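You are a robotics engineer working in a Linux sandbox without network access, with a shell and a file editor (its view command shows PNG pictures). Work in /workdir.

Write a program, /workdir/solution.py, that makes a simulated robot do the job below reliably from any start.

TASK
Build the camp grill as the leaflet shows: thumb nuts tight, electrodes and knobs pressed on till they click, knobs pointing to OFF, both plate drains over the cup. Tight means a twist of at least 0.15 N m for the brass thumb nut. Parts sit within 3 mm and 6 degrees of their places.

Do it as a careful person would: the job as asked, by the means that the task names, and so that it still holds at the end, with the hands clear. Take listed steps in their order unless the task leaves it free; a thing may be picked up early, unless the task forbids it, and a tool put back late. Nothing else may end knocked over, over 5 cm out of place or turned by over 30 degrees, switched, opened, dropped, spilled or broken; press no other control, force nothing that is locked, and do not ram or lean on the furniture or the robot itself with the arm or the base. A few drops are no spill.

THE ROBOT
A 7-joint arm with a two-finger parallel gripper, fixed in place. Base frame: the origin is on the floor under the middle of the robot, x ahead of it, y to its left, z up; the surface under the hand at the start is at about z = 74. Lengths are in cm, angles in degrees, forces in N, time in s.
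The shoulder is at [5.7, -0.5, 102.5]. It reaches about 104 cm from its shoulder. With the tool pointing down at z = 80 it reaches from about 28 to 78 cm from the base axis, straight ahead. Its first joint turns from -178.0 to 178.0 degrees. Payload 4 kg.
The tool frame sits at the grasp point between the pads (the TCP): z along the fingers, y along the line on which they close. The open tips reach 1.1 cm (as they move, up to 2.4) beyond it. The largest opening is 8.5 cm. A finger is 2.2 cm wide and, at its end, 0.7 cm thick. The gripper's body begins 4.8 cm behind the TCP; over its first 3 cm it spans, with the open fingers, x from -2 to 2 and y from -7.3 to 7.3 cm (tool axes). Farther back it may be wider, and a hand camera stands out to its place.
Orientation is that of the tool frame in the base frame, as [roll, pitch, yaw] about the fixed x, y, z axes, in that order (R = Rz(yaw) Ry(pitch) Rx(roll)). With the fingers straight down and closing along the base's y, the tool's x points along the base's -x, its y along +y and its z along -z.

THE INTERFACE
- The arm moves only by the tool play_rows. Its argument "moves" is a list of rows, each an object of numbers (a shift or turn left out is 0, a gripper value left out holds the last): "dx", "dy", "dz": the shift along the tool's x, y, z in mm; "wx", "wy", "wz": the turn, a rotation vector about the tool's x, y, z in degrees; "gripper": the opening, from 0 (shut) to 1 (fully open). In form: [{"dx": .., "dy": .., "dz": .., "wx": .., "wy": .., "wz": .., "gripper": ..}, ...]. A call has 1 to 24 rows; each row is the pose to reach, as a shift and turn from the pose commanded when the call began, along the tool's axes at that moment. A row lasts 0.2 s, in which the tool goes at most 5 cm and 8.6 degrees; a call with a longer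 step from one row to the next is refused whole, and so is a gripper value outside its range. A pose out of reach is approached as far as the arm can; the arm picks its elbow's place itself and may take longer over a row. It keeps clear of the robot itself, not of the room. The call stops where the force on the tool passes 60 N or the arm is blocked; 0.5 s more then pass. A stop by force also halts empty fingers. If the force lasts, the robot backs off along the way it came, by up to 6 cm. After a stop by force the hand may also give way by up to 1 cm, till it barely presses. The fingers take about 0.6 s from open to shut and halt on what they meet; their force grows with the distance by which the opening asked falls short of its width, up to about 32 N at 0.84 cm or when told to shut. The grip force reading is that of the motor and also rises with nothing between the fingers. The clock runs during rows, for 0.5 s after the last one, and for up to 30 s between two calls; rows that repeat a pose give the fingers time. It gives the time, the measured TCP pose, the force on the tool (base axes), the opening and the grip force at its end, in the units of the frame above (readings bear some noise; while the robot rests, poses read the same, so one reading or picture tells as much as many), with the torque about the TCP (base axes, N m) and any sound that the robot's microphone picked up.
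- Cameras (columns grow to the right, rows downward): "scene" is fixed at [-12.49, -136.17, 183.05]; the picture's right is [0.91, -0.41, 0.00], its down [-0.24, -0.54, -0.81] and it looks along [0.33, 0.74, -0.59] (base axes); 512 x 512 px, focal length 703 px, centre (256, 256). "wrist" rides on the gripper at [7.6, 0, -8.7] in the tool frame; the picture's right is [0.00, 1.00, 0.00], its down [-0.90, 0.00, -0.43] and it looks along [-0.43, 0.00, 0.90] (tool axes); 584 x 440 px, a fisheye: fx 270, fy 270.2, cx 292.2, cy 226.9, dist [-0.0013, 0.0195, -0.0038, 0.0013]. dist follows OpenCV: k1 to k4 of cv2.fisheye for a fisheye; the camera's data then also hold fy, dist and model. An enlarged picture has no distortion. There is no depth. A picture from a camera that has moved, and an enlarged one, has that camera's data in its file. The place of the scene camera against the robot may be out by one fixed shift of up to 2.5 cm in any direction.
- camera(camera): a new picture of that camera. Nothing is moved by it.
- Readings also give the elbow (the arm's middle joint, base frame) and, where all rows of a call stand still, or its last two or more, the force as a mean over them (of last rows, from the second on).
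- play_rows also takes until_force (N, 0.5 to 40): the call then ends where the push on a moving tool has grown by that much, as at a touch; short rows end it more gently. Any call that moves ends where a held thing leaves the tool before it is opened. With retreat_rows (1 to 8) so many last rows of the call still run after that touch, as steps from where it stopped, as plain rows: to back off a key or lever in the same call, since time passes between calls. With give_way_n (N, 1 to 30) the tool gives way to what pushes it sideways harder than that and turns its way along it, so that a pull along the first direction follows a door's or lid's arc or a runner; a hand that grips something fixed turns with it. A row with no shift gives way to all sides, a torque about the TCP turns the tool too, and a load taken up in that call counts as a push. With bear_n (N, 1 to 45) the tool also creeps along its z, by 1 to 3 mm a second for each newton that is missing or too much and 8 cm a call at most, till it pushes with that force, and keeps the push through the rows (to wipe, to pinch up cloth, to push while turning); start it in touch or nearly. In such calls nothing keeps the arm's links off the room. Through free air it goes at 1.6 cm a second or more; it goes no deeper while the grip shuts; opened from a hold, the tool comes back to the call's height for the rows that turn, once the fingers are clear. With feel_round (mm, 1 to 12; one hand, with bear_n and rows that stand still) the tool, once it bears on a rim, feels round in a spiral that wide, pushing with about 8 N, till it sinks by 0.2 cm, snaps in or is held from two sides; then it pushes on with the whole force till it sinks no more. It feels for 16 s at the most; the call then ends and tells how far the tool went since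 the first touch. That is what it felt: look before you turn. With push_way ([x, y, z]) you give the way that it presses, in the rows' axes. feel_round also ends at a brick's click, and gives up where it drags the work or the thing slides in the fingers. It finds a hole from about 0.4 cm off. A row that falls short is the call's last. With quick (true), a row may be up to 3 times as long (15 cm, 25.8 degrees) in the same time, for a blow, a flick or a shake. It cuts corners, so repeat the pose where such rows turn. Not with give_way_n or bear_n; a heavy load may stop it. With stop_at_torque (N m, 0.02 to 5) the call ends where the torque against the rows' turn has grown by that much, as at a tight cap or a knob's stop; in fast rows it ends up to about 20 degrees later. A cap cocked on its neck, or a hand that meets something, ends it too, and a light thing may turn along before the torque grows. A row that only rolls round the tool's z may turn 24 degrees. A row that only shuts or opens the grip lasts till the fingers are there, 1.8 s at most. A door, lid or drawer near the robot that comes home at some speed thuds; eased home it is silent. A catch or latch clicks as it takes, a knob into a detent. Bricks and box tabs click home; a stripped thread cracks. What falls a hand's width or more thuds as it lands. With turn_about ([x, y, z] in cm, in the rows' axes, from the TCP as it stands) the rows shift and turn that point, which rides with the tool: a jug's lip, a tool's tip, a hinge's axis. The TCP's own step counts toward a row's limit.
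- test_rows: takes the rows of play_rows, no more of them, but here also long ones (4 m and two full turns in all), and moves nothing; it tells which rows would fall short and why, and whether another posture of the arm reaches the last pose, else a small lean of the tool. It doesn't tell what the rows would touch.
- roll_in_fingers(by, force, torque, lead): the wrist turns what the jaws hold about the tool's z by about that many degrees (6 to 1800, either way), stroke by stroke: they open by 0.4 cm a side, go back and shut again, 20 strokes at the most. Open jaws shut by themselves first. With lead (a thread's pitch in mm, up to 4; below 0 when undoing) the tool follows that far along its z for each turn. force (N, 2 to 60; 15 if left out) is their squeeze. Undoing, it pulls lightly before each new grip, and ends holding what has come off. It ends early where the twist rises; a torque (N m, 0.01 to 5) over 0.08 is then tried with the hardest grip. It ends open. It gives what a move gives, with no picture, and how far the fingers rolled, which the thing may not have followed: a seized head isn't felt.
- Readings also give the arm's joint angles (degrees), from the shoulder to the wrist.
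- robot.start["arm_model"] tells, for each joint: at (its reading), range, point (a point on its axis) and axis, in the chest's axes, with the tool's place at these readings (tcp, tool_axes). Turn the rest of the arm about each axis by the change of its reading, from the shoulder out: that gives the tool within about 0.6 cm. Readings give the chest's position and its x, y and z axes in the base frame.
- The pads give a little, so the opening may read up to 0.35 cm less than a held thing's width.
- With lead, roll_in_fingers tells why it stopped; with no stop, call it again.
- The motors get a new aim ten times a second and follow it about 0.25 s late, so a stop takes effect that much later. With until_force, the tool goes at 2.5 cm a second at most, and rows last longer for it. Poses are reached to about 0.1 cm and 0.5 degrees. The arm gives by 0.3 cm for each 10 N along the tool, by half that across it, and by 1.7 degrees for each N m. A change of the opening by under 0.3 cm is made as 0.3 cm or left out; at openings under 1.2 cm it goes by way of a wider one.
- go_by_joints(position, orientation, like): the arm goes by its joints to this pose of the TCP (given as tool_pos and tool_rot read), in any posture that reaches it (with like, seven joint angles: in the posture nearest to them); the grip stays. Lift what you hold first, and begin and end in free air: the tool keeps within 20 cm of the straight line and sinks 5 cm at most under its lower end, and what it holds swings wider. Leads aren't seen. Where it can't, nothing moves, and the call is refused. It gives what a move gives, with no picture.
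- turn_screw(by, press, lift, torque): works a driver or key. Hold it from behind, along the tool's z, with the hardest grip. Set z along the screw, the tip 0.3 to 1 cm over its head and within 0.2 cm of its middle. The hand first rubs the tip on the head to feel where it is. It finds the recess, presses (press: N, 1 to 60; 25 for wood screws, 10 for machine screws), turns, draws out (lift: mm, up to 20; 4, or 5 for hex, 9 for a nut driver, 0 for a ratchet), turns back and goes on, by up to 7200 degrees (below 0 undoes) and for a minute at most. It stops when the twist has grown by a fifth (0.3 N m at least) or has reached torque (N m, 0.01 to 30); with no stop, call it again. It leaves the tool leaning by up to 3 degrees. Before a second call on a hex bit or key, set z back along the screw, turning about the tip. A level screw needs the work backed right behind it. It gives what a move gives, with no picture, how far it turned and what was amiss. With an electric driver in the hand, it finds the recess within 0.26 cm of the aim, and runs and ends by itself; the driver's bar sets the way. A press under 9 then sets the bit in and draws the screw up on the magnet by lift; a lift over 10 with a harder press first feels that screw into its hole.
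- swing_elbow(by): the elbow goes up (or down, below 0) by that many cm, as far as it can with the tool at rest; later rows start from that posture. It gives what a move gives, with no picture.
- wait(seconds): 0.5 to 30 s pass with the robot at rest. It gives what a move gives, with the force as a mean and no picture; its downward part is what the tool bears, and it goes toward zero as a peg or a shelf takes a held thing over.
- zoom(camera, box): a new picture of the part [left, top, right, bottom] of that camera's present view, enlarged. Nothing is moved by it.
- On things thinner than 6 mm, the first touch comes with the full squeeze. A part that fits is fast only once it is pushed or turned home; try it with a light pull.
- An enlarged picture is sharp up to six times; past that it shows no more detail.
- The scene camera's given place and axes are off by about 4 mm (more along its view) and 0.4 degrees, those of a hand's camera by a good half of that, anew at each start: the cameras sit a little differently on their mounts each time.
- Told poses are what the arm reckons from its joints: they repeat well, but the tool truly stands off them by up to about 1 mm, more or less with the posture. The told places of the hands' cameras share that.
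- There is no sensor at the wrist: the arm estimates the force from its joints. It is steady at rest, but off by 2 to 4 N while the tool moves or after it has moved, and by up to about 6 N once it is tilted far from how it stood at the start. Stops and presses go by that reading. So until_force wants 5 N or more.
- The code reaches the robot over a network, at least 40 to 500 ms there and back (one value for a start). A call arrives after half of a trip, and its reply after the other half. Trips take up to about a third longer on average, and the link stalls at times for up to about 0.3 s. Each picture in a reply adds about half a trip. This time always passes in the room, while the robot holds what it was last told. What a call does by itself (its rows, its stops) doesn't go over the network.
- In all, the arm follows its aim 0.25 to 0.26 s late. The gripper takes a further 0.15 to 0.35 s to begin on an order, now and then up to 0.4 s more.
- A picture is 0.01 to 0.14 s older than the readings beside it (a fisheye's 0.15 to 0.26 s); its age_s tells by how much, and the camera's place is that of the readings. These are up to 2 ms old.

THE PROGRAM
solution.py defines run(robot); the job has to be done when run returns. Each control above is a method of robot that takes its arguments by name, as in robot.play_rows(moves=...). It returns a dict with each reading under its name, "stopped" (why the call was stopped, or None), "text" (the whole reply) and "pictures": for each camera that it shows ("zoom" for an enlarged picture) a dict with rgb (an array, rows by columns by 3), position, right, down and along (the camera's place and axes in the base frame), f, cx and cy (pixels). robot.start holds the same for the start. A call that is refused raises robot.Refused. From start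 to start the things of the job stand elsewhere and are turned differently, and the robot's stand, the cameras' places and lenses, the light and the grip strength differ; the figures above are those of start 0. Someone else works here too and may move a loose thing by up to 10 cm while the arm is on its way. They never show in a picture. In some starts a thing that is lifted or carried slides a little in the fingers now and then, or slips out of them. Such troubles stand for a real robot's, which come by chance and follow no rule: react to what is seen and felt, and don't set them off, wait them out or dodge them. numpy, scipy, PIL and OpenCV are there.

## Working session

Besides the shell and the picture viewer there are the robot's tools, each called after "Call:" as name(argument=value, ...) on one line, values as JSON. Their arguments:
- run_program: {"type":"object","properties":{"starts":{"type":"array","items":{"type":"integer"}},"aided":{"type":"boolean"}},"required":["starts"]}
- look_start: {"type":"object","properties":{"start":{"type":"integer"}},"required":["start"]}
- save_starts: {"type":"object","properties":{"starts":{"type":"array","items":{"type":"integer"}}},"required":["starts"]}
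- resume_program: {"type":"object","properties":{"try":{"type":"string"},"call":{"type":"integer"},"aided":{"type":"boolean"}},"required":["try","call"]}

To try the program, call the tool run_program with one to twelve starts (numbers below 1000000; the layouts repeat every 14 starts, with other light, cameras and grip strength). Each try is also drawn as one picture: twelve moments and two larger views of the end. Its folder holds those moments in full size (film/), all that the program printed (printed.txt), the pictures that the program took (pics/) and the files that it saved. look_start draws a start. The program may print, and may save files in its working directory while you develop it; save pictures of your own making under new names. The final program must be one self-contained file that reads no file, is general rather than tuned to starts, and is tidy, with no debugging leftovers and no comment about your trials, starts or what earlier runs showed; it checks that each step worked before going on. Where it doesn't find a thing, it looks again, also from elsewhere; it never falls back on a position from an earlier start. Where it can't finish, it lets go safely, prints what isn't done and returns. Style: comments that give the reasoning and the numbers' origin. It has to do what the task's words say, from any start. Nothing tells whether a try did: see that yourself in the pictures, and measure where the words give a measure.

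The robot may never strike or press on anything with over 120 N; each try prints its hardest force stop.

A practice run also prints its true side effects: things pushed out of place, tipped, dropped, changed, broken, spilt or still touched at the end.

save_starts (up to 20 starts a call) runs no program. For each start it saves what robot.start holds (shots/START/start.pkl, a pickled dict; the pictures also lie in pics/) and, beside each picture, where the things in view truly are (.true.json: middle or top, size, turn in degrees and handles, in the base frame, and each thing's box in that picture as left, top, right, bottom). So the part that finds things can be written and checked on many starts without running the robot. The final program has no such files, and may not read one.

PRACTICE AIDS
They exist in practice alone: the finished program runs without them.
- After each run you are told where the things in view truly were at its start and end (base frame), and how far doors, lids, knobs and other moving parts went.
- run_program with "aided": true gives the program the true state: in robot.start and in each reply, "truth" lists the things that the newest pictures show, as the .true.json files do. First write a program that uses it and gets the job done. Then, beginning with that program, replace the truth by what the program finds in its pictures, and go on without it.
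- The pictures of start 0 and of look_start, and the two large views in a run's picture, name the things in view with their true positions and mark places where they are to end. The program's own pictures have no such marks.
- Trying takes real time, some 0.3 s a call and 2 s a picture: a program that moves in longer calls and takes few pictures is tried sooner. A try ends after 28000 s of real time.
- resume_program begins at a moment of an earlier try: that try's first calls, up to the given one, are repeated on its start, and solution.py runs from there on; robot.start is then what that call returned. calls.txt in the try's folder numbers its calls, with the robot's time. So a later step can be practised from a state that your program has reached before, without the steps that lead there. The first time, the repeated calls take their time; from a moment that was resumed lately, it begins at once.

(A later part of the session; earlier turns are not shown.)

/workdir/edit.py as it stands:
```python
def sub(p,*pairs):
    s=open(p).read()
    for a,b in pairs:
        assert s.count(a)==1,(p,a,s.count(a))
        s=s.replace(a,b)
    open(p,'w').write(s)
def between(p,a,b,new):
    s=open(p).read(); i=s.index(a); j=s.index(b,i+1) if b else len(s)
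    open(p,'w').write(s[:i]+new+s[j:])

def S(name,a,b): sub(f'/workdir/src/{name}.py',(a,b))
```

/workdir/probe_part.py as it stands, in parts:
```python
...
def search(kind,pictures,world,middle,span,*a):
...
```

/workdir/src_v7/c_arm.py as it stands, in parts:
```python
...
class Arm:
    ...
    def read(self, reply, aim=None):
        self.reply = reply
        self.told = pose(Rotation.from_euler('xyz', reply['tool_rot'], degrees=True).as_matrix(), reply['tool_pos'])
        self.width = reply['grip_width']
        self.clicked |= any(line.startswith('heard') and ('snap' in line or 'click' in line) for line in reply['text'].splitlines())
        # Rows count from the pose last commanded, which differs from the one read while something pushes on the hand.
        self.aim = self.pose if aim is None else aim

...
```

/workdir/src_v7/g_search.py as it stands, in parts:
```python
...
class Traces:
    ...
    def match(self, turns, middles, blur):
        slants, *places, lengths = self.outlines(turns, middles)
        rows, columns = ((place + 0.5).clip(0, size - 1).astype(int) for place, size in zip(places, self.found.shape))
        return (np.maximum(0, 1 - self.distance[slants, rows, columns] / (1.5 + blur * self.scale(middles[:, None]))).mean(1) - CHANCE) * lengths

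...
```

```bash
cd /workdir && cat src/c_arm.py; cat src/f_plans.py
```

```text
# ---------------------------------------------------------------- the arm

class Trouble(Exception):
    """A step did not work out; the caller may look again and retry."""


class Kinematics:
    """The arm as two links in an upright plane with the elbow up, used to plan only poses that it can take."""

    def __init__(self, start):
        model = start['arm_model']
        chest = pose(np.array(start['chest axes']).T, start['chest position'])
        points, axes = apply(chest, model['point']), unit(np.array(model['axis']) @ chest[:3, :3].T)
        self.limits = np.array(model['range'])
        self.column = points[0] * [1, 1, 0]
        self.shoulder = self.column + points[1, 2] * EZ
        self.upper, self.fore = abs((points[3] - points[1]) @ axes[2]), abs((points[5] - points[3]) @ axes[4])
        self.hand = abs((apply(chest, model['tcp']) - points[5]) @ axes[6])

    def polar(self, T):
        """A tool pose as bearing, radius and height about the first joint, lean (2) and the camera's heading.

        Straight lines in these numbers go round the robot and never cross the last joint's end stop.
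        """
        bearing = heading(T[:3, 3] - self.column)
        R = rot(EZ, -bearing) @ T[:3, :3]
        lean = align(-EZ, R[:, 2])
        radius = np.linalg.norm((T[:3, 3] - self.column)[:2])
        return np.array([bearing, radius, T[2, 3], *rotvec(lean)[:2], heading(lean.T @ R[:, 0])])

    def from_polar(self, v):
        lean = Rotation.from_rotvec([v[3], v[4], 0], degrees=True).as_matrix()
        return pose(rot(EZ, v[0]) @ lean @ hand_down(v[5]), self.column + v[1] * towards(v[0]) + v[2] * EZ)

    def joints(self, T):
        """The joint angles for a tool pose, or None where the wrist is out of the links' reach."""
        wrist = T[:3, 3] - self.hand * T[:3, 2] - self.shoulder
        span = np.linalg.norm(wrist)
        if not abs(self.upper - self.fore) < span < self.upper + self.fore:
            return None
        elbow = np.degrees(np.arccos((span ** 2 - self.upper ** 2 - self.fore ** 2) / (2 * self.upper * self.fore)))
        shoulder = angle(wrist, EZ) - np.degrees(np.arccos((span ** 2 + self.upper ** 2 - self.fore ** 2) / (2 * self.upper * span)))
        R = (rot(EZ, heading(wrist)) @ rot(EY, shoulder + elbow)).T @ T[:3, :3]
        return np.array([heading(wrist), shoulder, 0, elbow, -heading(R[:, 2]), angle(R[:, 2], EZ), heading(R[2])])

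    def ease(self, T):
        """How many degrees the tightest joint has left; the elbow should also stay bent by 15 degrees, and ahead of the shoulder."""
        joints = self.joints(T)
        if joints is None:
            return -99.0
        turn = self.polar(T)[5]
        joints[6] = turn + wrap(joints[6] - turn)
        # The arm may hold its elbow out sideways, which takes up some of the last joint's range.
        return min(np.min([joints - self.limits[:, 0], self.limits[:, 1] - joints] - 8 * np.eye(7)[6]),
                   joints[1], joints[3] - 15, 100 - abs(joints[4]), 176 - abs(turn))


class Arm:
    """Moves and pictures in terms of the pads' true pose, which is the told one times a fixed offset."""

    def __init__(self, robot):
        self.robot = robot
        self.model = Kinematics(robot.start)
        self.offset, self.mount = np.eye(4), np.eye(4)
        self.holding = 0.0  # the width of what is held
        self.clicked = False
        self.read(robot.start)
        self.lens = Picture(robot.start['pictures']['wrist'])
        self.camera = inv(self.told) @ self.lens.told

    def read(self, reply, aim=None):
        self.reply = reply
        self.told = pose(Rotation.from_euler('xyz', reply['tool_rot'], degrees=True).as_matrix(), reply['tool_pos'])
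        self.width = reply['grip_width']
        self.clicked |= any(line.startswith('heard') and ('snap' in line or 'click' in line) for line in reply['text'].splitlines())
        # Rows count from the pose last commanded, which differs from the one read while something pushes on the hand.
        self.aim = self.pose if aim is None else aim

    @property
    def pose(self):
        return self.told @ self.offset

    def play(self, poses, opening=None, **options):
        moves = []
        for T in poses:
            step = self.offset @ inv(self.aim) @ T @ inv(self.offset)
            moves.append(dict(zip(('dx', 'dy', 'dz', 'wx', 'wy', 'wz'), np.r_[10 * step[:3, 3], rotvec(step)].round(4).tolist())))
            if opening is not None:
                moves[-1]['gripper'] = float(np.clip(opening / FULL_OPENING, 0, 1))
        reply = self.robot.play_rows(moves=moves, **options)
        self.read(reply, None if reply['stopped'] or 'out of reach' in reply['text'] or 'bear_n' in options else poses[-1])
        if self.holding and ('left the tool' in reply['text'] or self.width < 0.4 * self.holding):
            self.holding = 0.0
            raise Trouble('it slipped out of the fingers')
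        return reply

    def follow(self, path, speed=1.0, opening=None, strict=True):
        """Goes through free air along finely spaced poses, gathering and losing speed over three rows."""
        # A row may be 5 cm and 8.6 degrees long; a tenth is kept in hand for the arm's own errors.
        rows = np.cumsum([0] + [max(np.linalg.norm((b - a)[:3, 3]) / 4.5, np.linalg.norm(rotvec(inv(a) @ b)) / 7.6) / speed + 1e-6
                                for a, b in zip(path, path[1:])])
        cuts = np.linspace(0, rows[-1], int(rows[-1] // 17) + 2)
        for start, end in zip(cuts, cuts[1:]):
            count = next(n for n in range(1, 99) if sum(min(1, (i + 1) / 3, (n - i) / 3) for i in range(n)) >= end - start)
            steps = np.cumsum([min(1, (i + 1) / 3, (count - i) / 3) for i in range(count)])
            places = np.interp(start + steps / steps[-1] * (end - start), rows, np.arange(len(path)))
            poses = [between(path[int(x)], path[min(int(x) + 1, len(path) - 1)], x % 1) for x in places]
            reply = self.play(poses + poses[-1:] * int(end == rows[-1]), opening)
            if reply['stopped'] or (strict and 'out of reach' in reply['text']):
                raise Trouble(f"the arm was stopped on its way: {reply['stopped'] or 'out of reach'}")
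        # The joints stick and slip by some 0.4 mm about the command, anew in each move, so only a share of a small error lasts.
        self.aim = between(self.aim, self.pose, 0.4 if near(self.aim, self.pose, 0.25, 1) else 1)

    def go(self, T, speed=1.0, strict=True):
        self.follow([between(self.aim, T, t) for t in np.linspace(0, 1, 25)], speed, strict=strict)

    def push(self, T, force, pace):
        """Goes straight on, by `pace` cm a row, till the push has grown by `force`."""
        start = self.aim
        count = int(np.clip(max(np.linalg.norm((T - start)[:3, 3]) / pace, np.linalg.norm(rotvec(inv(start) @ T)) / 6) + 1, 1, 23))
        stopped = self.play([between(start, T, (i + 1) / count) for i in range(count)], until_force=force)['stopped']
        if stopped:  # the command then lies on the line, as far along as the tool got
            way = (T - start)[:3, 3]
            self.aim = between(start, T, (self.pose - start)[:3, 3] @ way / (way @ way + 1e-4))
        return stopped

    def touch(self, T, force=6.0, pace=0.45):
        """Goes straight on till something is in the way; returns by how many cm it fell short.

        The force reading wanders by 4 N, so a stop counts only if a second push gets no further.
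        """
        way, short = unit((T - self.pose)[:3, 3]), np.inf
        while True:
            stopped = self.push(T, force, pace)
            before, short = short, float((T - self.pose)[:3, 3] @ way)
            if not stopped or short < 0.12 or before - short < 0.12:
                return short
            pace = min(pace, 0.2)

    def drag(self, path):
        """Bears down with 7 N and draws the hand along a level path; sideways it gives way well before the box would slide, at 15 N."""
        path, places = [shifted(T, (self.aim - path[0])[:3, 3]) for T in path], np.linspace(0, len(path) - 1.001, 21)
        self.play(path[:1] * 2 + [between(*path[int(x):int(x) + 2], x % 1) for x in places],
                  bear_n=7, give_way_n=9, push_way=(-self.aim[2, :3]).tolist())

    def grip(self, opening):
        self.holding = 0.0
        self.play([self.aim], opening)

    def raise_elbow(self):
        """The arm lets its elbow drift sideways as the hand rolls; upright, it has the reach that was planned for."""
        if abs(self.reply['joint angles'][2]) > 25:
            self.read(self.robot.swing_elbow(by=30))

    def reset(self, T):
        """Goes to a pose by the joints, which brings the elbow back into the upright plane."""
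        told = T @ inv(self.offset)
        self.read(self.robot.go_by_joints(position=told[:3, 3].tolist(), like=self.model.joints(told).tolist(),
                                          orientation=Rotation.from_matrix(told[:3, :3]).as_euler('xyz', degrees=True).tolist()))

    def look(self, points=None):
        """A wrist picture, enlarged round these points if there are any."""
        if points is None:
            data = self.robot.camera(camera='wrist')['pictures']['wrist']
        else:
            self.lens.told, self.lens.mount = self.told @ self.camera, self.mount
            pixels, size = self.lens.pixel(points), np.array(self.lens.rgb.shape[1::-1])
            low, high = (np.clip(x, 0.12 * size, 0.88 * size) for x in (pixels.min(0), pixels.max(0)))
            half = np.maximum((high - low) / 2 + 6, size / 12)  # more than six times shows no more detail
            box = np.r_[np.maximum((low + high) / 2 - half, 0), np.minimum((low + high) / 2 + half, size)]
            data = self.robot.zoom(camera='wrist', box=box.tolist())['pictures']['zoom']
        picture = Picture(data, self.mount)
        picture.blockers = [(hand_shape(round(self.width, 1)), self.pose, 0.08)]
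        return picture


# ---------------------------------------------------------------- grasps, and the moves that take a thing to its place

class Grasp:
    """A tool pose in a thing's frame, on a part of it that is `width` across. `cost` ranks it among the others."""

    def __init__(self, point, camera_heading, lean, width, lowest, cost=0.0, rest=np.eye(4), final=True, roll=0.0, slack=0.9):
        # A lean turns the tool about the closing line, above 0 with the camera up. The pads' lowest corner comes down
        # to `lowest`, and the stretch of the pads that lies at the point's height is centred on the point.
        R = hand_down(camera_heading) @ rot(EY, lean)
        end, ahead = tip(width), towards(camera_heading)
        outline = np.array([(-1.1, 0, end - PAD_LENGTH), (-1.1, 0, end), (1.1, 0, end), (1.1, 0, end - PAD_LENGTH)]) @ R.T
        outline = np.linspace(outline, np.roll(outline, -1, axis=0), 80).reshape(-1, 3)
        lift = lowest - outline[:, 2].min()
        along = outline[np.abs(outline[:, 2] + lift - point[2]) < 0.03] @ ahead
        place = np.array([point[0], point[1], lift]) - (along.min() + along.max()) / 2 * ahead
        self.pose = inv(rest) @ turned(pose(R, place), rot(ahead, roll), np.array(point))
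        self.width, self.final, self.roll = width, final, abs(roll)
        self.gap = width + slack  # the opening on the way in and out
        self.cost = cost + abs(lean) / 10 + abs(roll) / 3


def plate_grasps(s):
    """A side wall is pinched down to the plate's floor, abreast of its weight. The inner one is free only for the first plate."""
    walls = [((-s * 7.4, 0.6, 1.9), 90, 0), ((s * 7.4, 0.6, 1.9), 90, 6)] + [((0, 9.35, 1.9), 0, 10)] * (s > 0)  # ribs run up to the back wall
    return [Grasp(point, way + turn, lean, 0.35, 1.1, cost + abs(lean) / 10)
            for point, way, cost in walls for turn in (0, 180) for lean in (0, 10, -10, 20, 30)]


def guard_grasps():
    return [Grasp((-lean / 15, 0, 7.0), 0, lean, 0.3, 6.0, abs(lean) / 30, slack=1.9) for lean in (0, 15, -15, 30, 40)]


# Grasps that are not `final` cannot set the part into the grill; they serve to fetch it from afar or to turn it.
GRASPS = {
    'burner': [Grasp((0, y, 0), way, lean, 1.8, lowest, cost + (y < -1) * 2 + (way < 0) * 2, roll=roll) for y in (-0.9, -3) for way in (90, -90)
               for lean in (0, -12, 12, -25, 25) for roll, lowest, cost in ((0, -0.65, 0), (0, -0.4, 1), (-6, -0.4, 1), (6, -0.4, 1))],
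    'nut': [Grasp((0, 0, 1.5), 0, 0, 2.15, 0.95)] + [Grasp((0, 0, 1.3), 0, lean, 2.15, 0.3, final=False) for lean in (-15, 15, 30, 42, 54)],
    # Lying, the electrode is taken from over its pin, so that the hand is still above it once it stands.
    'electrode': [Grasp((0, y, 0.65), -90 * np.sign(lean), lean, 1.3, 0.12, cost - abs(lean) / 10, LYING)
                  for lean, y, cost in ((-40, 1.2, 1), (-35, 1.25, 1.5), (50, 1.05, 1), (57, 1.05, 1.5))] +
                 [Grasp((0, 0.85, 0.65), way, lean, 1.3, 0.15, 0, LYING, False) for way in (90, -90) for lean in (0, -15, 15, 30, 42)] +
                 [Grasp((0, 0, 1.0), 0, lean, 1.3, 0.3) for lean in (0, 12, 24)] +
                 [Grasp((0, 0.85, 0.65), way, 0, 1.3, 0.35, 0, LYING, False, roll) for way in (90, -90) for roll in (-10, 10)],
    'tent': [Grasp((0, y, 0.7), 90, lean, 4.82, lowest, abs(y) / 2 + cost, slack=slack) for y in (0, -1.6, 1.6) for lean in (0, -12, 15, 30)
             for lowest, slack, cost in ((0.15, 1.0, 0), (0.4, 0.6, 4))],
    'knob': [Grasp((0, -0.1, 2.3), way, lean, 1.14, 1.78, final=abs(lean) < 20) for way in (90, -90) for lean in (0, 15, 30)] +
            [Grasp((0, 0, 0.6), way, lean, 3.82, 0.15, 2, final=False) for way in range(0, 360, 45) for lean in (0, 20, 35, 48)],
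    'cup': [Grasp((0, 0, 3.0), 90, lean, 5.6, 2.3) for lean in (0, 12)] +
           [Grasp((0, 0, 2.5), way, lean, width, 1.5, 1, final=False) for way, width in ((90, 5.6), (0, 3.8)) for lean in (0, 20, 35, 48)],
    'flat plate': plate_grasps(1), 'ribbed plate': plate_grasps(-1),
    'back guard': guard_grasps(), 'side guard': guard_grasps(),
    # First the rack's outer cheeks, with the pads' tips stopping short of the guard behind; then the inner ones, for when it is empty.
    'rack': [Grasp((x, y, 1.4), 90, lean, 1.6, 0.15) for x in (-4, 4) for lean, y in ((30, -5.15), (42, -5.3))] +
            [Grasp((x, y, 1.5), 90, lean, 1.6, 0.8, final=False) for x in (-4, 4) for y in (-1.75, 1.75) for lean in (0, 15, 30, 42)],
}
# How many turns about its own z leave a thing the same.
TWINS = {'nut': 6, 'electrode': 24, 'tent': 2, 'cup': 2, 'back guard': 2, 'side guard': 2, 'rack': 2}
HOVER = 7.0
RUN_UP = 4.0  # the fingers come at a fallen part along their own length, from this far

# One pick and place. `base` is the box or the wooden block where the part ends up in one of them, and None on the table.
Move = collections.namedtuple('Move', 'grasp start end base')


def backed(tool):
    return shifted(tool, -RUN_UP * tool[:3, 2])


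def effort(model, relief, tool, opening):
    """What it costs to have the hand at a pose, for being near things or near the joints' limits; infinite where it cannot be."""
    ease = min(model.ease(tool), model.ease(shifted(tool, HOVER * EZ)))
    room = relief.room(tool, opening) if ease > 0 else None
    return np.inf if room is None else 4 * (0.8 - room) + max(0, 25 - ease) / 6 + abs(model.polar(tool)[5]) / 300


def holds(model, relief, kind, place, final=False, fallen=False):
    """For each grasp that works on a thing at this place: its cost there, and the twin of the pose that goes with it."""
    count, found = TWINS.get(kind, 1), {}
    # A guard has 4 degrees of play in its rack and its clips; leaning it by 3 lets the arm reach 2 cm further.
    place, leans = (upright(place), (0, -3, 3)) if kind in GUARDS and angle(place[:3, 2], EZ) < 8 else (place, (0,))
    twins = [(place @ pose(rot(EZ, 360 * k / count) @ rot(EX, lean)), abs(lean)) for k in range(count) for lean in leans]
    for index, grasp in enumerate(GRASPS[kind]):
        for T, extra in twins if grasp.final or not final else ():
            tool = T @ grasp.pose
            roll = abs(angle(tool[:3, 1], EZ) - 90)
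            if tool[2, 2] < 0.1 and relief.room(backed(tool), grasp.gap) is not None if fallen else roll < grasp.roll + 7.5 and tool[2, 2] < -0.5:
                cost = grasp.cost / 2 + extra + effort(model, relief, tool, grasp.gap) + fallen * roll / 15
                if cost < found.get(index, (np.inf,))[0]:
                    found[index] = cost, T
    return found


def bare_spots(world, model, relief, thing):
    """Four places in easy reach with room for the fingers, preferably where the table was seen to be free of unlisted things."""
    reach, spots = np.linalg.norm((world.bare - model.column)[:, :2], axis=1), []
    disc = np.concatenate([circle(0, 0, 0.1, r) for r in np.arange(0, min(thing.shape.radius, 3.5) + 3, 1.5)])
    for spot in world.bare[np.argsort(np.abs(reach - 56) + 0.15 * np.linalg.norm(world.bare - thing.middle, axis=1) + 10 * ~world.plain)]:
        if len(spots) < 4 and all(np.linalg.norm(spot - other) > 9 for other in spots) and relief.above(spot + disc, 1.6) > 0:
            spots.append(spot)
    return spots


def fits_in(relief, kind, T, margin=0.8):
    return relief.above(apply(T, thing_cloud(kind)), margin) > -0.2


def resting_places(world, model, relief, thing):
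    """Where a thing may be set down on its way, to be taken afresh: on the table, or an electrode in the block."""
    rest = LYING if thing.kind == 'electrode' else flat_pose(0, 0, -thing.shape.corners[:, 2].min())
    spots = [] if thing.kind in GUARDS else bare_spots(world, model, relief, thing)
    places = [flat_pose(*spot, heading(spot - model.column) + yaw) @ rest for spot in spots for yaw in range(0, 360, 45)]
    # Slanting pads reach a little below the electrode's shoulder, so it is left to sink the last bit by itself.
    holes = [(stand.pose @ flat_pose(x, 0, BLOCK_TOP + 0.5), stand) for stand in world.all('block') for x in (-BLOCK_HOLE_X, BLOCK_HOLE_X)]
    return [(T, None) for T in places if fits_in(relief, thing.kind, T, 1.6)] + \
        [(T, stand) for T, stand in holes if thing.kind == 'electrode' and relief.above(T[None, :3, 3], 0.4) > 0]


def plan(world, model, thing, goal):
    """The cheapest chain of moves that brings a thing to its goal, as (cost, moves); each move costs 6 by itself."""
    relief = world.relief(thing)
    here, there = holds(model, relief, thing.kind, thing.pose, fallen=thing.fallen), holds(model, relief, thing.kind, goal, True)

    def joined(so_far, taken, set_down, base):
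        cost, i = min(((taken[i][0] + set_down[i][0] + 6, i) for i in taken if i in set_down), default=(np.inf, None))
        return so_far[0] + cost, [] if i is None else so_far[1] + [Move(GRASPS[thing.kind][i], taken[i][1], set_down[i][1], base)]

    def cheapest(chains):
        return min(chains, key=lambda chain: chain[0])

    best = joined((0, []), here, there, world.box)
    if best[0] > 13 and here and there:
        stops = [(holds(model, relief, thing.kind, T), base) for T, base in resting_places(world, model, relief, thing)]
        once = [joined((0, []), here, *stop) for stop in stops]
        twice = [cheapest(joined(chain, before[0], *stop) for chain, before in zip(once, stops)) for stop in stops]
        best = cheapest([best] + [joined(chain, stop[0], there, world.box) for chain, stop in zip(once + twice, stops * 2)])
    return best if np.isfinite(best[0]) else (np.inf, [])


def pair_up(world, model, places):
    """Pairs the loose parts of a step with its open places, as (cost, part, index of the place); 99 stands for no way."""
    loose = world.loose(dict(places))
    costs = {(thing, i): min(99, plan(world, model, thing, world.box.pose @ T)[0])
             for thing in loose for i, (kind, T) in enumerate(places) if thing.kind == kind}
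    pairings = [[(costs.get((thing, i), 999), thing, i) for i, thing in enumerate(order)] for order in itertools.permutations(loose, len(places))]
    return sorted(min(pairings, key=lambda pairs: sum(pair[0] for pair in pairs)), key=lambda pair: pair[0])


def nearer_place(world, model, rack, guards):
    """The shortest clear slide that keeps the rack on the table and lets the hand reach all of its guards, as a move."""
    relief = world.relief(rack, *guards)
    here = holds(model, relief, 'rack', rack.pose, True)
    points = np.concatenate([apply(thing.pose, thing_cloud(thing.kind)) for thing in [rack] + guards]) + 0.1 * EZ
    home = heading(model.column - rack.middle)
    slides = itertools.product(range(6, 27, 2), range(-75, 76, 15), range(-45, 46, 15))
    for far, way, turn in sorted(slides, key=lambda x: x[0] + abs(x[2]) / 4 + abs(x[1]) / 50):
        T = shifted(turned(rack.pose, rot(EZ, turn), rack.middle), far * towards(home + way))
        if world.on_table(apply(T, rack.shape.corners), -1).all() and \
                all(any(model.ease(shifted(T @ inv(rack.pose) @ upright(guard.pose) @ half @ grasp.pose, HOVER * EZ)) > 0
                        for grasp in GRASPS[guard.kind][:3] for half in HALF_TURNS) for guard in guards[::-1]) and \
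                all(relief.above(apply(between(rack.pose, T, t) @ inv(rack.pose), points), 1.6) > 0 for t in np.linspace(0.3, 1, 8)):
            there = holds(model, relief, 'rack', T)
            for i in sorted(here, key=lambda i: here[i][0]):
                if i in there:
                    return Move(GRASPS['rack'][i], here[i][1], T @ inv(rack.pose) @ here[i][1], None)
    raise Trouble('the rack cannot be brought into reach')


def way_home(world, model, rack, home):
    """The slide that takes the empty rack furthest back to where it stood, now that the guards are up; after a mishap, the next best."""
    relief, slides = world.relief(rack), []
    for i, (cost, start) in holds(model, relief, 'rack', rack.pose).items():
        grasp, end = GRASPS['rack'][i], min((home @ T for T in HALF_TURNS), key=lambda T: angle(T[:3, 0], start[:3, 0]))
        for share in (0.25, 0.5, 0.75, 1):
            cost = max(cost, effort(model, relief, between(start, end, share) @ grasp.pose, grasp.gap))
            slides += [(cost - 20 * share, Move(grasp, start, between(start, end, share), None))] if np.isfinite(cost) else []
    if not slides:
        raise Trouble('the hand cannot get at the rack')
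    return sorted(slides, key=lambda slide: slide[0])[rack.mishaps % len(slides)][1]


# The leaflet's steps 2 to 9: the parts of each, with their poses in the box's frame.
STEPS = {
    'burners on their studs': [('burner', flat_pose(s * BURNER_X, STUD_Y - TAB_HOLE_Y, BURNER_Z)) for s in (-1, 1)],
    'thumb nuts tight': [('nut', flat_pose(s * BURNER_X, STUD_Y, BURNER_Z + 0.2)) for s in (-1, 1)],
    'electrodes clicked in': [('electrode', flat_pose(s * SOCKET_X, SOCKET_Y, SOCKET_TOP)) for s in (-1, 1)],
    'heat tents on their saddles': [('tent', flat_pose(s * BURNER_X, 0.11, SADDLE_TOP)) for s in (-1, 1)],
    'knobs clicked on at OFF': [('knob', flat_pose(s * STEM_X, STEM_Y, DECK_TOP + 0.53)) for s in (-1, 1)],
    'drip cup in its recess': [('cup', flat_pose(0, RECESS_Y, RECESS_FLOOR))],
    'plates draining over the cup': [(kind, flat_pose(s * 7.7, 2.08, RIM_TOP - 0.8)) for kind, s in (('flat plate', -1), ('ribbed plate', 1))],
    'wind guards in their clips': [('back guard', flat_pose(0, BACK_SLOT_Y, CLIP_FLOOR))] +
                                  [('side guard', flat_pose(s * SIDE_SLOT_X, SIDE_SLOT_Y, CLIP_FLOOR, 90)) for s in (-1, 1)],
}
```

```bash
cd /workdir && cat > /tmp/ed1.py <<'EOF'
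from edit import *
S('d_finder', "'burner': (1.7, 0.25, 4,", "'burner': (1.3, 0.25, 4,")
EOF
PYTHONPATH=.:$PYTHONPATH python3 /tmp/ed1.py; cat drops.py | head -60; for r in runs/045_start*; do echo -n "$r: "; [ -f $r/searches.pkl ] && PYTHONPATH=.:$PYTHONPATH python3 tsr.py $(basename $r); echo; done
```

```text
from dev import *
def unpack(d,hw=8.5):
    p=Picture.__new__(Picture); p.rgb=cv2.imdecode(d['jpg'],cv2.IMREAD_COLOR); p.told=d['told']; p.mount=d['mount']; p.focal=d['focal']; p.centre=d['centre']; p.dist=None; p._slopes=None
    p.blockers=[(hand_shape(hw),d['hand'],0.08)]; return p
def drops(pat='028_*'):
    out=[]
    for f in sorted(glob.glob(f'/workdir/runs/{pat}/d[0-9][0-9].pkl')):
        d=pickle.load(open(f,'rb')); d['name']=f.split('start')[1][:2]+'_'+f[-6:-4]; out.append(d)
    return out
if __name__=='__main__':
    D=[d for d in drops() if 'close' in d]
    for k in range(2):
        ims=[]
        for d in D[k*24:(k+1)*24]:
            p=unpack(d['close'][1]); im=overlay(p,[],gamma=.7); cv2.putText(im,d['name']+' '+d['kind'],(5,30),0,1,(0,255,255),2); ims.append(im)
        tile(ims,6,f'pics/dr{k}.jpg',300)
    print(len(D), p.rgb.shape)
runs/045_start66: 448 ribbed plate 15 [np.float64(2.2), np.float64(1.67)]; 455 ribbed plate 1.5 [np.float64(2.53), np.float64(2.2)]; 461 ribbed plate 1.5 [np.float64(2.54), np.float64(2.21)]; 
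runs/045_start67: 79 nut 1.5 []; 87 nut 15 [np.float64(0.59), np.float64(0.58)]; 93 nut 1.5 [np.float64(0.63), np.float64(0.54)]; 99 nut 1.5 [np.float64(0.6), np.float64(0.54)]; 
runs/045_start68: 
runs/045_start69: 79 nut 1.5 []; 87 nut 15 [np.float64(0.65), np.float64(0.64)]; 93 nut 1.5 [np.float64(0.62), np.float64(0.54)]; 99 nut 1.5 [np.float64(0.6), np.float64(0.52)]; 123 nut 1.5 [np.float64(0.71), np.float64(0.62)]; 321 electrode 1.5 [np.float64(1.13), np.float64(0.98)]; 
runs/045_start70: 371 knob 15 [np.float64(1.39), np.float64(0.45)]; 377 knob 1.5 [np.float64(2.13), np.float64(1.86)]; 383 knob 1.5 [np.float64(1.78), np.float64(1.55)]; 
runs/045_start71: 567 ribbed plate 1.5 [np.float64(2.04), np.float64(1.78)]; 791 side guard 1.5 [np.float64(0.63), np.float64(0.56)]; 
runs/045_start72: 
runs/045_start73: 
runs/045_start74: 
runs/045_start75: 318 electrode 1.5 [np.float64(0.8), np.float64(0.7)]; 
runs/045_start76: 54 burner 15 [np.float64(0.05), np.float64(0.02)]; 61 burner 15 [np.float64(0.27), np.float64(0.18)]; 67 burner 1.5 [np.float64(0.29), np.float64(0.28)]; 73 burner 1.5 [np.float64(0.38), np.float64(0.28)]; 83 burner 2.891891249343857 [np.float64(0.4), np.float64(0.39)]; 95 burner 2.9092925400511076 [np.float64(1.07), np.float64(0.99)]; 108 burner 1.5 [np.float64(1.15), np.float64(1.01)]; 132 burner 1.5 [np.float64(1.13), np.float64(0.99)]; 163 burner 1.5 [np.float64(0.06), np.float64(-0.0)]; 173 burner 15 [np.float64(0.1), np.float64(0.01)]; 181 burner 1.5 [np.float64(0.17), np.float64(0.16)]; 208 burner 15 [np.float64(0.07), np.float64(0.05)]; 216 burner 15 [np.float64(0.06), np.float64(0.04)]; 222 burner 15 [np.float64(0.06), np.float64(0.04)]; 229 burner 15 [np.float64(0.0), np.float64(0.0)]; 235 burner 15 [np.float64(0.69), np.float64(0.67)]; 241 burner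 1.5 [np.float64(1.24), np.float64(1.07)]; 247 burner 1.5 [np.float64(1.23), np.float64(1.08)]; 
runs/045_start77: 312 tent 1.5 [np.float64(0.51), np.float64(0.51)]; 
```

```bash
cd /workdir && grep -n "stroke" runs/045_start69/log.txt | cut -c1-220 | head -60; sed -n 1,140p src/a_geometry.py
```

```text
79:[140] stroke 180.20 t 339.40 z 82.22 F (2.80 0.50 0.20) Tz -0.15 w 2.09   49.60 (0.05 0.13 -0.03)
80:[144] stroke 360.50 t 351.60 z 82.23 F (2.80 -0.20 -0.30) Tz -0.11 w 2.09   50.30 (0.06 0.12 -0.02)
81:[148] stroke 540.50 t 363.30 z 82.13 F (2.50 1.30 -0.10) Tz 0.08 w 2.09   49.90 (0.08 0.11 -0.12)
82:[152] stroke 720.50 t 376.50 z 82.07 F (2.40 2.60 -0.30) Tz -0.15 w 2.09   49.60 (0.07 0.13 -0.18)
83:[156] stroke 900.50 t 389.10 z 82.07 F (3.40 0.30 0.40) Tz -0.11 w 2.09   49.40 (0.06 0.11 -0.18)
84:[160] stroke 1080.80 t 401.10 z 82.04 F (2.80 0.30 0.10) Tz -0.02 w 2.09   49.00 (0.04 0.14 -0.21)
85:[164] stroke 1111.30 t 410.90 z 81.99 F (0.40 0.00 -0.20) Tz -0.14 w 2.09  S 10.10 (0.05 -0.07 -0.26)
89:[171] stroke 1192.40 t 422.10 z 82.02 F (0.20 -1.40 0.50) Tz -0.08 w 2.09  S 14.40 (0.03 -0.08 -0.24)
93:[178] stroke 1396.80 t 435.90 z 81.96 F (-0.70 -1.00 0.50) Tz -0.06 w 2.09   36.30 (0.00 0.01 -0.30)
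94:[182] stroke 1576.90 t 447.60 z 81.94 F (0.00 -0.90 0.80) Tz -0.12 w 2.09   36.90 (0.01 0.01 -0.31)
95:[186] stroke 1756.80 t 460.10 z 81.88 F (1.00 -1.10 -0.30) Tz -0.09 w 2.09   36.90 (0.01 0.01 -0.37)
96:[190] stroke 1937.20 t 471.80 z 81.88 F (1.20 -2.40 -0.10) Tz 0.07 w 2.09   37.10 (0.00 -0.05 -0.38)
100:[197] stroke 2141.10 t 488.90 z 81.77 F (-0.50 -0.90 -0.10) Tz -0.11 w 2.09   42.70 (0.06 0.05 -0.48)
104:[204] stroke 2173.40 t 501.10 z 81.84 F (0.60 -1.70 0.30) Tz -0.32 w 2.09  S 4.40 (0.12 -0.08 -0.41)
125:[250] stroke 180.10 t 608.50 z 82.21 F (-0.60 3.70 -0.10) Tz -0.03 w 2.09   40.30 (0.03 0.21 -0.02)
126:[254] stroke 360.40 t 620.70 z 82.17 F (0.10 4.00 0.40) Tz -0.16 w 2.09   39.60 (0.01 0.22 -0.06)
127:[258] stroke 540.20 t 634.80 z 82.07 F (-0.70 -0.60 0.50) Tz 0.00 w 2.09  S 39.00 (0.04 0.23 -0.16)
131:[265] stroke 744.40 t 650.80 z 82.10 F (-0.20 1.90 -0.70) Tz -0.02 w 2.09   30.10 (0.00 0.25 -0.13)
132:[269] stroke 924.50 t 663.20 z 82.09 F (1.50 2.90 -0.20) Tz -0.11 w 2.09   31.60 (-0.02 0.21 -0.14)
133:[273] stroke 1104.50 t 676.00 z 81.98 F (0.60 2.30 -0.50) Tz -0.18 w 2.09   31.50 (0.00 0.24 -0.25)
134:[277] stroke 1284.60 t 689.90 z 81.99 F (0.20 4.80 -0.10) Tz -0.20 w 2.09   31.30 (-0.03 0.19 -0.24)
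135:[281] stroke 1400.90 t 702.10 z 81.95 F (-1.00 1.60 0.30) Tz -0.11 w 2.09  S 15.30 (-0.08 0.11 -0.28)
139:[288] stroke 1604.70 t 716.50 z 81.86 F (0.40 3.50 0.60) Tz -0.18 w 2.09   33.40 (0.03 0.22 -0.37)
140:[292] stroke 1785.00 t 728.50 z 81.83 F (1.10 3.00 0.20) Tz -0.13 w 2.09   34.70 (0.04 0.19 -0.40)
141:[296] stroke 1964.90 t 740.30 z 81.82 F (0.00 3.20 0.20) Tz -0.35 w 2.09   34.60 (0.04 0.24 -0.41)
145:[303] stroke 2169.10 t 757.60 z 81.78 F (0.80 2.80 0.90) Tz -0.10 w 2.09   39.50 (0.05 0.20 -0.45)
"""Builds the camp grill from its kit, in the leaflet's order.

The hand's camera surveys the table and is calibrated on the fire box. Each part is found by its colours, and its pose by fitting
a model of its edges to enlarged pictures. Before it goes in, the part in the fingers and its place are measured in one picture;
touch, the click of a catch, the nut's resistance and a last look tell that it is home. A part that slips or is moved is looked
for, turned the right way up if need be, and taken again.

Lengths are in cm, angles in degrees and forces in N; poses are 4 x 4 matrices in the robot's base frame.
"""
import collections
import functools
import itertools

import cv2
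import numpy as np
from scipy.sparse import csr_matrix
from scipy.sparse.csgraph import dijkstra
from scipy.spatial import ConvexHull
from scipy.spatial.transform import Rotation

EX, EY, EZ = np.eye(3)


# ---------------------------------------------------------------- poses (4 x 4 matrices, cm and degrees)

def unit(v):
    v = np.asarray(v, float)
    return v / np.linalg.norm(v, axis=-1, keepdims=True).clip(1e-12)


def rot(axis, degrees):
    return cv2.Rodrigues(unit(axis) * np.radians(degrees))[0]


def rotvec(R):
    return Rotation.from_matrix(R[:3, :3]).as_rotvec(degrees=True)


def pose(R=None, p=(0, 0, 0)):
    T = np.eye(4)
    if R is not None:
        T[:3, :3] = R
    T[:3, 3] = p
    return T


def flat_pose(x, y, z, yaw=0.0):
    return pose(rot(EZ, yaw), (x, y, z))


def inv(T):
    return pose(T[:3, :3].T, -T[:3, :3].T @ T[:3, 3])


def apply(T, points):
    return np.asarray(points, float) @ T[:3, :3].T + T[:3, 3]


def shifted(T, by):
    return pose(T[:3, :3], T[:3, 3] + by)


def turned(T, R, about):
    return pose(R @ T[:3, :3], about + R @ (T[:3, 3] - about))


def between(A, B, share):
    turn = Rotation.from_rotvec(share * rotvec(inv(A) @ B), degrees=True).as_matrix()
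    return pose(A[:3, :3] @ turn, A[:3, 3] + share * (B - A)[:3, 3])


def near(A, B, cm, degrees):
    return np.linalg.norm((A - B)[:3, 3]) < cm and np.linalg.norm(rotvec(inv(A) @ B)) < degrees


def heading(v):
    return float(np.degrees(np.arctan2(v[1], v[0])))


def towards(degrees):
    return np.array([np.cos(np.radians(degrees)), np.sin(np.radians(degrees)), 0.0])


def wrap(degrees, period=360.0):
    return (degrees + period / 2) % period - period / 2


def angle(a, b):
    return float(np.degrees(np.arccos(np.clip(unit(a) @ unit(b), -1, 1))))


def align(a, b):
    """The smallest rotation that takes direction a to direction b."""
    axis = np.cross(a, b)
    return rot(axis, angle(a, b)) if np.linalg.norm(axis) > 1e-9 else np.eye(3)


def upright(T):
    return pose(align(T[:3, 2], EZ) @ T[:3, :3], T[:3, 3])


def hand_down(camera_heading):
    """Tool axes with the fingers straight down and the camera on the side of this heading."""
    x = towards(camera_heading)
    return np.c_[x, np.cross(-EZ, x), -EZ]


# ---------------------------------------------------------------- shapes: unions of convex solids, with their edges

class Solid:
    """A convex body lofted through rings of points; each edge keeps the normals of its two faces."""

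    def __init__(self, rings, drawn=True):
        self.rings = rings = np.asarray(rings, float)
        self.corners, self.drawn = rings.reshape(-1, 3), drawn
        self.middle = self.corners.mean(0)
        self.radius = np.linalg.norm(self.corners - self.middle, axis=1).max()
        self.planes = np.unique(ConvexHull(self.corners).equations.round(4), axis=0)
        following = np.roll(rings, -1, axis=1)
        sides = unit(np.cross(following[1:] - rings[:-1], rings[1:] - following[:-1]))
        outward = rings[:-1] + following[:-1] - 2 * rings[:-1].mean(1, keepdims=True)
        sides *= np.sign((sides * outward).sum())
        cap = np.broadcast_to(unit(np.cross(rings[0] - rings[0].mean(0), following[0] - rings[0]).sum(0)), rings[:1].shape)
        cap = cap * np.sign(cap[0, 0] @ (rings[-1].mean(0) - rings[0].mean(0)))
        faces = np.concatenate([-cap, sides, cap])
        around = np.stack([rings, following, faces[:-1], faces[1:]], 2).reshape(-1, 4, 3)
        along = np.stack([rings[:-1], rings[1:], sides, np.roll(sides, 1, axis=1)], 2).reshape(-1, 4, 3)
        self.edges = np.concatenate([around, along]) if drawn else np.zeros((0, 4, 3))


def prism(outline, low, high, axes=(0, 1, 2), drawn=True):
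    """An outline in two of the axes, drawn out along the third."""
    rings = np.zeros((2, len(outline), 3))
    rings[:, :, axes[:2]] = outline
    rings[:, :, axes[2]] = [[low], [high]]
    return Solid(rings, drawn)


def block(x0, x1, y0, y1, z0, z1, drawn=True):
    return prism([(x0, y0), (x1, y0), (x1, y1), (x0, y1)], z0, z1, drawn=drawn)
```

```bash
cd /workdir && grep -n "joint angles" runs/045_start69/replies.txt | sed -n '130,150p;196,206p' | cut -c1-140; echo; grep -n "joint angles" runs/045_start68/replies.txt | sed -n '70,90p' | cut -c1-140; grep -n "stroke" runs/045_start68/log.txt | cut -c1-120 | head -3; grep "take nut" runs/045_start*/log.txt | cut -c1-200
```

```text
55:[86] stroke 180.10 t 192.80 z 82.25 F (-3.30 0.80 0.60) Tz -0.03 w 2.07   30.40 (-0.17 0.13 -0.05)
56:[90] stroke 360.20 t 204.20 z 82.22 F (-3.00 -0.60 0.30) Tz -0.07 w 2.07   30.50 (-0.16 0.08 -0.08)
57:[94] stroke 540.50 t 217.80 z 82.13 F (-4.00 -0.60 0.00) Tz -0.02 w 2.07   30.40 (-0.16 0.14 -0.17)
runs/045_start66/log.txt:[66] take nut (0) (-18.30 61.24 77.46 0.00 0.00 3.06) -> (-3.86 48.75 81.66 0.00 0.00 -21.82)
runs/045_start66/log.txt:[146] take nut (0) (-28.41 71.69 77.46 0.00 0.00 14.18) -> (14.27 48.99 81.66 0.00 0.00 20.06)
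runs/045_start66/log.txt:[160] take nut (0) (-39.81 62.47 77.46 0.00 0.00 0.00) -> (14.27 48.99 81.66 0.00 0.00 20.06)
runs/045_start67/log.txt:[66] take nut (0) (6.11 49.90 77.40 0.00 0.00 24.11) -> (20.35 43.29 81.60 0.00 0.00 41.37)
runs/045_start67/log.txt:[167] take nut (0) (-32.68 36.91 77.40 0.00 0.00 -9.70) -> (15.49 58.09 81.60 0.00 0.00 46.23)
runs/045_start68/log.txt:[68] take nut (0) (-15.52 55.43 77.44 0.00 0.00 13.41) -> (35.63 54.04 81.64 0.00 0.00 -3.01)
runs/045_start68/log.txt:[139] take nut (0) (-0.77 57.76 77.44 0.00 0.00 28.94) -> (19.84 47.45 81.64 0.00 0.00 12.79)
runs/045_start69/log.txt:[65] take nut (3 0) (-10.12 79.23 76.97 6.67 -29.25 12.85) -> (99.18 58.24 76.97 21.43 -20.99 45.60)
runs/045_start69/log.txt:[210] take nut (4 0) (1.34 87.15 76.86 -2.39 -41.93 -3.26) -> (98.99 58.39 76.86 36.66 -20.50 60.78)
runs/045_start69/log.txt:[229] take nut (0) (99.77 58.85 77.40 0.00 0.00 0.00) -> (25.52 60.71 81.60 0.00 0.00 -42.26)
runs/045_start70/log.txt:[67] take nut (0) (-40.24 37.73 77.36 0.00 0.00 -1.90) -> (16.11 46.15 81.56 0.00 0.00 14.00)
runs/045_start70/log.txt:[151] take nut (0) (4.92 55.99 77.36 0.00 0.00 -5.22) -> (-3.34 44.44 81.56 0.00 0.00 -26.54)
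runs/045_start71/log.txt:[66] take nut (0) (3.88 49.95 77.34 0.00 0.00 18.92) -> (34.17 57.43 81.54 0.00 0.00 59.33)
runs/045_start71/log.txt:[138] take nut (0) (6.44 71.26 77.34 0.00 0.00 37.65) -> (34.42 42.03 81.54 0.00 0.00 59.09)
runs/045_start71/log.txt:[140] take nut (0) (6.30 71.39 77.34 0.00 0.00 -20.78) -> (34.42 42.03 81.54 0.00 0.00 59.09)
runs/045_start72/log.txt:[65] take nut (0) (-13.54 70.50 77.33 0.00 0.00 -21.84) -> (2.25 50.08 81.53 0.00 0.00 -28.51)
runs/045_start72/log.txt:[145] take nut (0) (-32.52 71.32 77.33 0.00 0.00 0.16) -> (19.46 52.01 81.53 0.00 0.00 14.27)
runs/045_start73/log.txt:[65] take nut (0) (-21.83 47.83 77.33 0.00 0.00 -5.63) -> (34.26 55.16 81.53 0.00 0.00 -6.99)
runs/045_start73/log.txt:[137] take nut (0) (9.77 58.34 77.33 0.00 0.00 -6.22) -> (19.26 47.51 81.53 0.00 0.00 8.02)
runs/045_start74/log.txt:[65] take nut (0) (-13.71 48.42 77.36 0.00 0.00 1.40) -> (9.14 45.09 81.56 0.00 0.00 20.77)
runs/045_start74/log.txt:[140] take nut (0) (-50.63 41.80 77.36 0.00 0.00 -20.79) -> (26.87 49.93 81.56 0.00 0.00 3.04)
runs/045_start75/log.txt:[72] take nut (0) (30.18 64.45 77.36 0.00 0.00 -71.10) -> (55.32 48.03 81.56 0.00 0.00 45.44)
runs/045_start75/log.txt:[145] take nut (4 0) (19.19 86.01 76.82 6.85 -41.44 9.39) -> (87.14 55.60 76.82 36.67 -20.48 60.82)
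runs/045_start75/log.txt:[147] take nut (4 0) (19.47 85.90 76.82 -8.57 -41.12 -11.78) -> (87.14 55.60 76.82 36.67 -20.48 60.82)
runs/045_start75/log.txt:[165] take nut (0) (87.97 56.06 77.36 0.00 0.00 -0.00) -> (51.80 63.05 81.56 0.00 0.00 48.96)
runs/045_start76/log.txt:[264] take nut (0) (-35.14 60.23 77.44 0.00 0.00 -11.68) -> (1.40 49.85 81.64 0.00 0.00 29.25)
runs/045_start76/log.txt:[333] take nut (3 0) (-48.08 77.69 77.01 12.14 -27.44 23.86) -> (-8.87 63.91 77.01 0.00 -30.00 0.00)
runs/045_start76/log.txt:[335] take nut (3 0) (-47.92 77.59 77.01 -0.44 -30.00 -0.85) -> (-8.87 63.91 77.01 0.00 -30.00 0.00)
runs/045_start76/log.txt:[350] take nut (0) (-8.87 64.77 77.44 0.00 0.00 0.00) -> (-15.83 51.99 81.64 0.00 0.00 -13.52)
runs/045_start77/log.txt:[64] take nut (0) (-41.55 46.76 77.37 0.00 0.00 -29.13) -> (-7.53 49.66 81.57 0.00 0.00 -26.54)
runs/045_start77/log.txt:[66] take nut (0) (-41.59 46.74 77.37 0.00 0.00 29.17) -> (-7.53 49.66 81.57 0.00 0.00 -26.54)
runs/045_start77/log.txt:[136] take nut (2 0) (-44.25 76.91 76.92 0.96 -14.97 3.65) -> (-63.42 57.68 76.92 -0.00 -15.00 -0.00)
runs/045_start77/log.txt:[151] take nut (0) (-63.42 58.12 77.37 0.00 0.00 -0.00) -> (9.98 51.10 81.57 0.00 0.00 15.96)
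```

```bash
cd /workdir && head -c 900 runs/045_start68/replies.txt; echo; python3 - <<'EOF'
import re
for s,(a,b) in (('68',(82,96)),('69',(135,150)),('69',(160,180))):
    t=open(f'/workdir/runs/045_start{s}/replies.txt').read()
    blocks=re.split(r'\n(?=\[\d+\]|=+ ?\d+|#\d+)',t)
    print(s,len(blocks))
    for bl in blocks[a:b]:
        m=re.search(r'joint[^\n]*',bl); r=re.search(r'tool_rot[^\n]*',bl)
        print(bl.split('\n')[0][:60], m.group(0)[:100] if m else None)
EOF
```

```text
[1] go_by_joints 0 {} 6.90 (47.70 -5.07 110.02) (179.90 0.00 63.00) F (0.10 0.40 0.40) T (-0.02 -0.19 0.08) w 8.51 J (-7 15 1 80 0 86 70) ()
[2] go_by_joints 0 {} 11.20 (38.54 -19.61 106.97) (-179.90 0.10 -31.30) F (1.20 0.50 -0.30) T (0.10 0.27 0.06) w 8.51 J (-29 10 2 91 0 79 0) ()
[4] go_by_joints 0 {} 13.80 (56.66 -11.72 106.98) (-179.90 -24.90 -13.00) F (-0.70 1.70 0.50) T (-0.30 -0.18 -0.25) w 8.51 J (-14 12 -1 94 0 49 0) ()
[6] go_by_joints 0 {} 16.30 (43.83 3.33 106.97) (179.90 -0.30 4.90) F (0.30 -0.10 -0.80) T (0.03 -0.05 0.03) w 8.51 J (4 10 -1 92 0 79 0) ()
[8] go_by_joints 0 {} 18.90 (53.90 20.28 107.03) (179.90 -25.10 22.90) F (-0.40 0.50 -0.70) T (-0.15 -0.13 -0.10) w 8.51 J (22 12 -1 94 0 49 0) ()
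[10] go_by_joints 0 {} 21.40 (34.72 24.89 107.04) (-180.00 -0.10 41.00) F (-1.20 1.20 0.10) T (-0.18 -0.29 -0.08) w 8.51 J (37 10 -5 91 1 79 -1) ()
[12] go_by_joints 0 {} 24.00 
68 463
[105] play_rows 1 {} 246.70 (49.87 31.57 82.08) (-179.90 0.2 None
[106] play_rows 17 {'stop_at_torque': 0.25} 251.10 (49.87 31 None
[107] play_rows 1 {} 252.40 (50.05 31.51 82.03) (179.90 0.20 None
[108] play_rows 19 {} 256.80 (49.78 31.57 82.02) (179.90 0.0 None
[109] play_rows 1 {} 258.30 (49.86 31.58 82.04) (179.70 0.00 None
[110] play_rows 17 {'stop_at_torque': 0.25} 264.00 (49.88 31 None
[111] play_rows 1 {} 265.40 (50.04 31.46 81.97) (179.80 0.10 None
[112] play_rows 19 {} 269.90 (49.83 31.54 81.99) (180.00 -0. None
[113] play_rows 1 {} 271.10 (49.87 31.54 82.02) (180.00 -0.3 None
[114] play_rows 17 {'stop_at_torque': 0.25} 275.10 (49.87 31 None
[115] play_rows 1 {} 276.40 (50.04 31.47 81.94) (-180.00 0.1 None
[116] play_rows 19 {} 280.80 (49.87 31.57 81.91) (-179.90 0. None
[117] play_rows 1 {} 282.10 (49.87 31.57 82.02) (-180.00 0.2 None
[118] play_rows 17 {'stop_at_torque': 0.25} 286.10 (49.88 31 None
69 523
[173] play_rows 1 {} 424.20 (49.67 15.63 82.03) (-180.00 -0. None
[174] play_rows 1 {} 425.20 (49.67 15.62 82.03) (180.00 -0.1 None
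[175] play_rows 1 {} 426.50 (49.67 15.62 82.02) (180.00 -0.1 None
[176] play_rows 13 {} 429.90 (49.50 15.73 81.96) (179.90 0.0 None
[177] play_rows 1 {} 431.60 (49.65 15.73 81.99) (179.60 0.00 None
[178] play_rows 17 {'stop_at_torque': 0.25} 435.90 (49.65 15 None
[179] play_rows 1 {} 437.30 (49.65 15.58 81.96) (180.00 -0.2 None
[180] play_rows 19 {} 441.90 (49.51 15.74 81.97) (-180.00 -0 None
[181] play_rows 1 {} 443.40 (49.63 15.71 81.97) (179.50 0.10 None
[182] play_rows 17 {'stop_at_torque': 0.25} 447.60 (49.66 15 None
[183] play_rows 1 {} 448.90 (49.66 15.57 81.94) (179.90 -0.1 None
[184] play_rows 19 {} 453.60 (49.49 15.74 81.91) (-179.90 0. None
[185] play_rows 1 {} 455.00 (49.66 15.72 81.95) (179.90 0.00 None
[186] play_rows 17 {'stop_at_torque': 0.25} 460.10 (49.66 15 None
[187] play_rows 1 {} 461.50 (49.66 15.57 81.88) (179.80 0.00 None
69 523
[198] play_rows 1 {} 490.00 (49.65 15.59 81.77) (179.90 0.00 None
[199] play_rows 1 {} 491.00 (49.65 15.60 81.77) (179.90 0.10 None
[200] play_rows 1 {} 492.10 (49.64 15.60 81.76) (179.90 0.10 None
[201] play_rows 1 {} 493.50 (49.52 15.56 81.75) (179.90 0.00 None
[202] play_rows 19 {} 498.20 (49.60 15.84 81.81) (179.80 0.1 None
[203] play_rows 1 {} 499.80 (49.73 15.69 81.84) (179.60 0.00 None
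[204] play_rows 17 {'stop_at_torque': 0.25} 501.10 (49.73 15 None
[205] play_rows 1 {} 502.20 (49.74 15.67 81.84) (179.90 -0.1 None
[206] play_rows 1 {} 503.20 (49.75 15.66 81.84) (179.90 -0.1 None
[207] play_rows 1 {} 504.30 (49.77 15.65 81.84) (180.00 -0.1 None
[208] play_rows 1 {} 505.30 (49.79 15.65 81.82) (-180.00 -0. None
[209] play_rows 1 {} 506.80 (49.79 15.65 81.83) (180.00 -0.2 None
[210] play_rows 6 {} 509.20 (49.79 15.64 85.87) (180.00 -0.2 None
[211] play_rows 14 {} 514.00 (93.29 2.37 83.87) (-179.80 -42 None
[213] play_rows 2 {} 517.00 (93.23 2.22 83.92) (-179.80 -42. None
[214] play_rows 16 {'until_force': 6.0} 521.00 (93.27 2.18 7 None
[215] play_rows 1 {} 522.50 (93.26 2.18 76.89) (-179.80 -42. None
[216] play_rows 4 {'until_force': 8} 524.20 (93.25 2.22 78.3 None
[217] play_rows 4 {} 526.30 (93.29 2.19 79.77) (-179.80 -42. None
[218] play_rows 17 {} 530.80 (79.58 28.85 83.92) (179.20 -37 None
```

```bash
cd /workdir && python3 - <<'EOF'
import re
for s,(a,b) in (('68',(83,92)),('69',(135,146)),('69',(176,183))):
    for l in open(f'/workdir/runs/045_start{s}/replies.txt'):
        m=re.match(r'\[(\d+)\] (\w+) (\d+)',l)
        if m and a<=int(m.group(1))<=b:
            print(s,m.group(0), re.search(r'J \([^)]*\)',l).group(0), re.findall(r'\([^)]*\)',l)[1], l.strip()[-50:] if 'reach' in l else '')
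EOF
```

```text
68 [83] play_rows 1 J (36 44 0 84 0 52 -4) (179.70 -0.10 32.00) 
68 [84] play_rows 8 J (26 45 -16 84 14 53 46) (180.00 -0.10 92.10) 
68 [85] play_rows 1 J (26 46 -16 84 14 53 46) (180.00 -0.20 92.10) 
68 [86] play_rows 17 J (53 47 30 85 -27 56 -103) (179.90 0.10 -88.00) 
68 [87] play_rows 1 J (53 47 30 85 -27 56 -103) (179.90 0.10 -88.20) 
68 [88] play_rows 19 J (26 46 -17 84 16 53 44) (179.90 0.10 92.00) 
68 [89] play_rows 1 J (26 46 -17 84 16 53 44) (179.70 0.10 92.00) 
68 [90] play_rows 17 J (53 47 30 85 -27 56 -103) (-179.90 0.10 -88.10) 
68 [91] play_rows 1 J (53 47 30 85 -27 56 -103) (-179.90 0.10 -88.20) 
68 [92] play_rows 19 J (26 46 -17 83 16 53 44) (-180.00 0.20 92.10) 
69 [135] play_rows 10 J (31 37 18 101 -16 45 -24) (180.00 0.40 -18.50) 
69 [136] play_rows 7 J (31 37 18 101 -16 45 -24) (180.00 0.40 -18.50) 
69 [137] play_rows 1 J (31 37 18 101 -16 45 -24) (180.00 0.40 -18.50) 
69 [138] play_rows 8 J (20 36 1 101 -1 43 23) (180.00 0.00 41.50) 
69 [139] play_rows 1 J (21 36 1 101 -1 43 23) (179.80 0.00 41.40) 
69 [140] play_rows 17 J (51 44 50 102 -42 53 -122) (-179.90 0.10 -138.70) 
69 [141] play_rows 1 J (51 44 50 102 -41 53 -122) (-179.80 0.00 -138.70) 
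69 [142] play_rows 19 J (20 36 1 101 0 43 22) (179.90 0.10 41.20) 
69 [143] play_rows 1 J (20 36 1 101 0 43 22) (179.80 0.10 41.10) 
69 [144] play_rows 17 J (51 45 50 102 -42 54 -122) (-179.90 0.10 -139.10) 
69 [145] play_rows 1 J (51 45 50 102 -42 54 -121) (-179.90 0.10 -138.70) 
69 [146] play_rows 19 J (22 36 2 101 -2 42 22) (179.70 0.10 40.90) 
69 [176] play_rows 13 J (11 38 -13 101 12 43 55) (179.90 0.00 85.00) 
69 [177] play_rows 1 J (11 38 -13 101 12 43 54) (179.60 0.00 84.90) 
69 [178] play_rows 17 J (43 41 36 102 -31 48 -87) (180.00 -0.20 -95.30) 
69 [179] play_rows 1 J (43 41 36 102 -31 48 -87) (180.00 -0.20 -95.20) 
69 [180] play_rows 19 J (11 38 -13 101 11 43 55) (-180.00 -0.30 84.70) 
69 [181] play_rows 1 J (12 38 -13 101 12 42 54) (179.50 0.10 84.70) 
69 [182] play_rows 17 J (43 41 37 102 -32 48 -87) (179.90 -0.10 -95.40) 
69 [183] play_rows 1 J (43 41 37 102 -32 48 -87) (179.90 -0.10 -95.30) 
```

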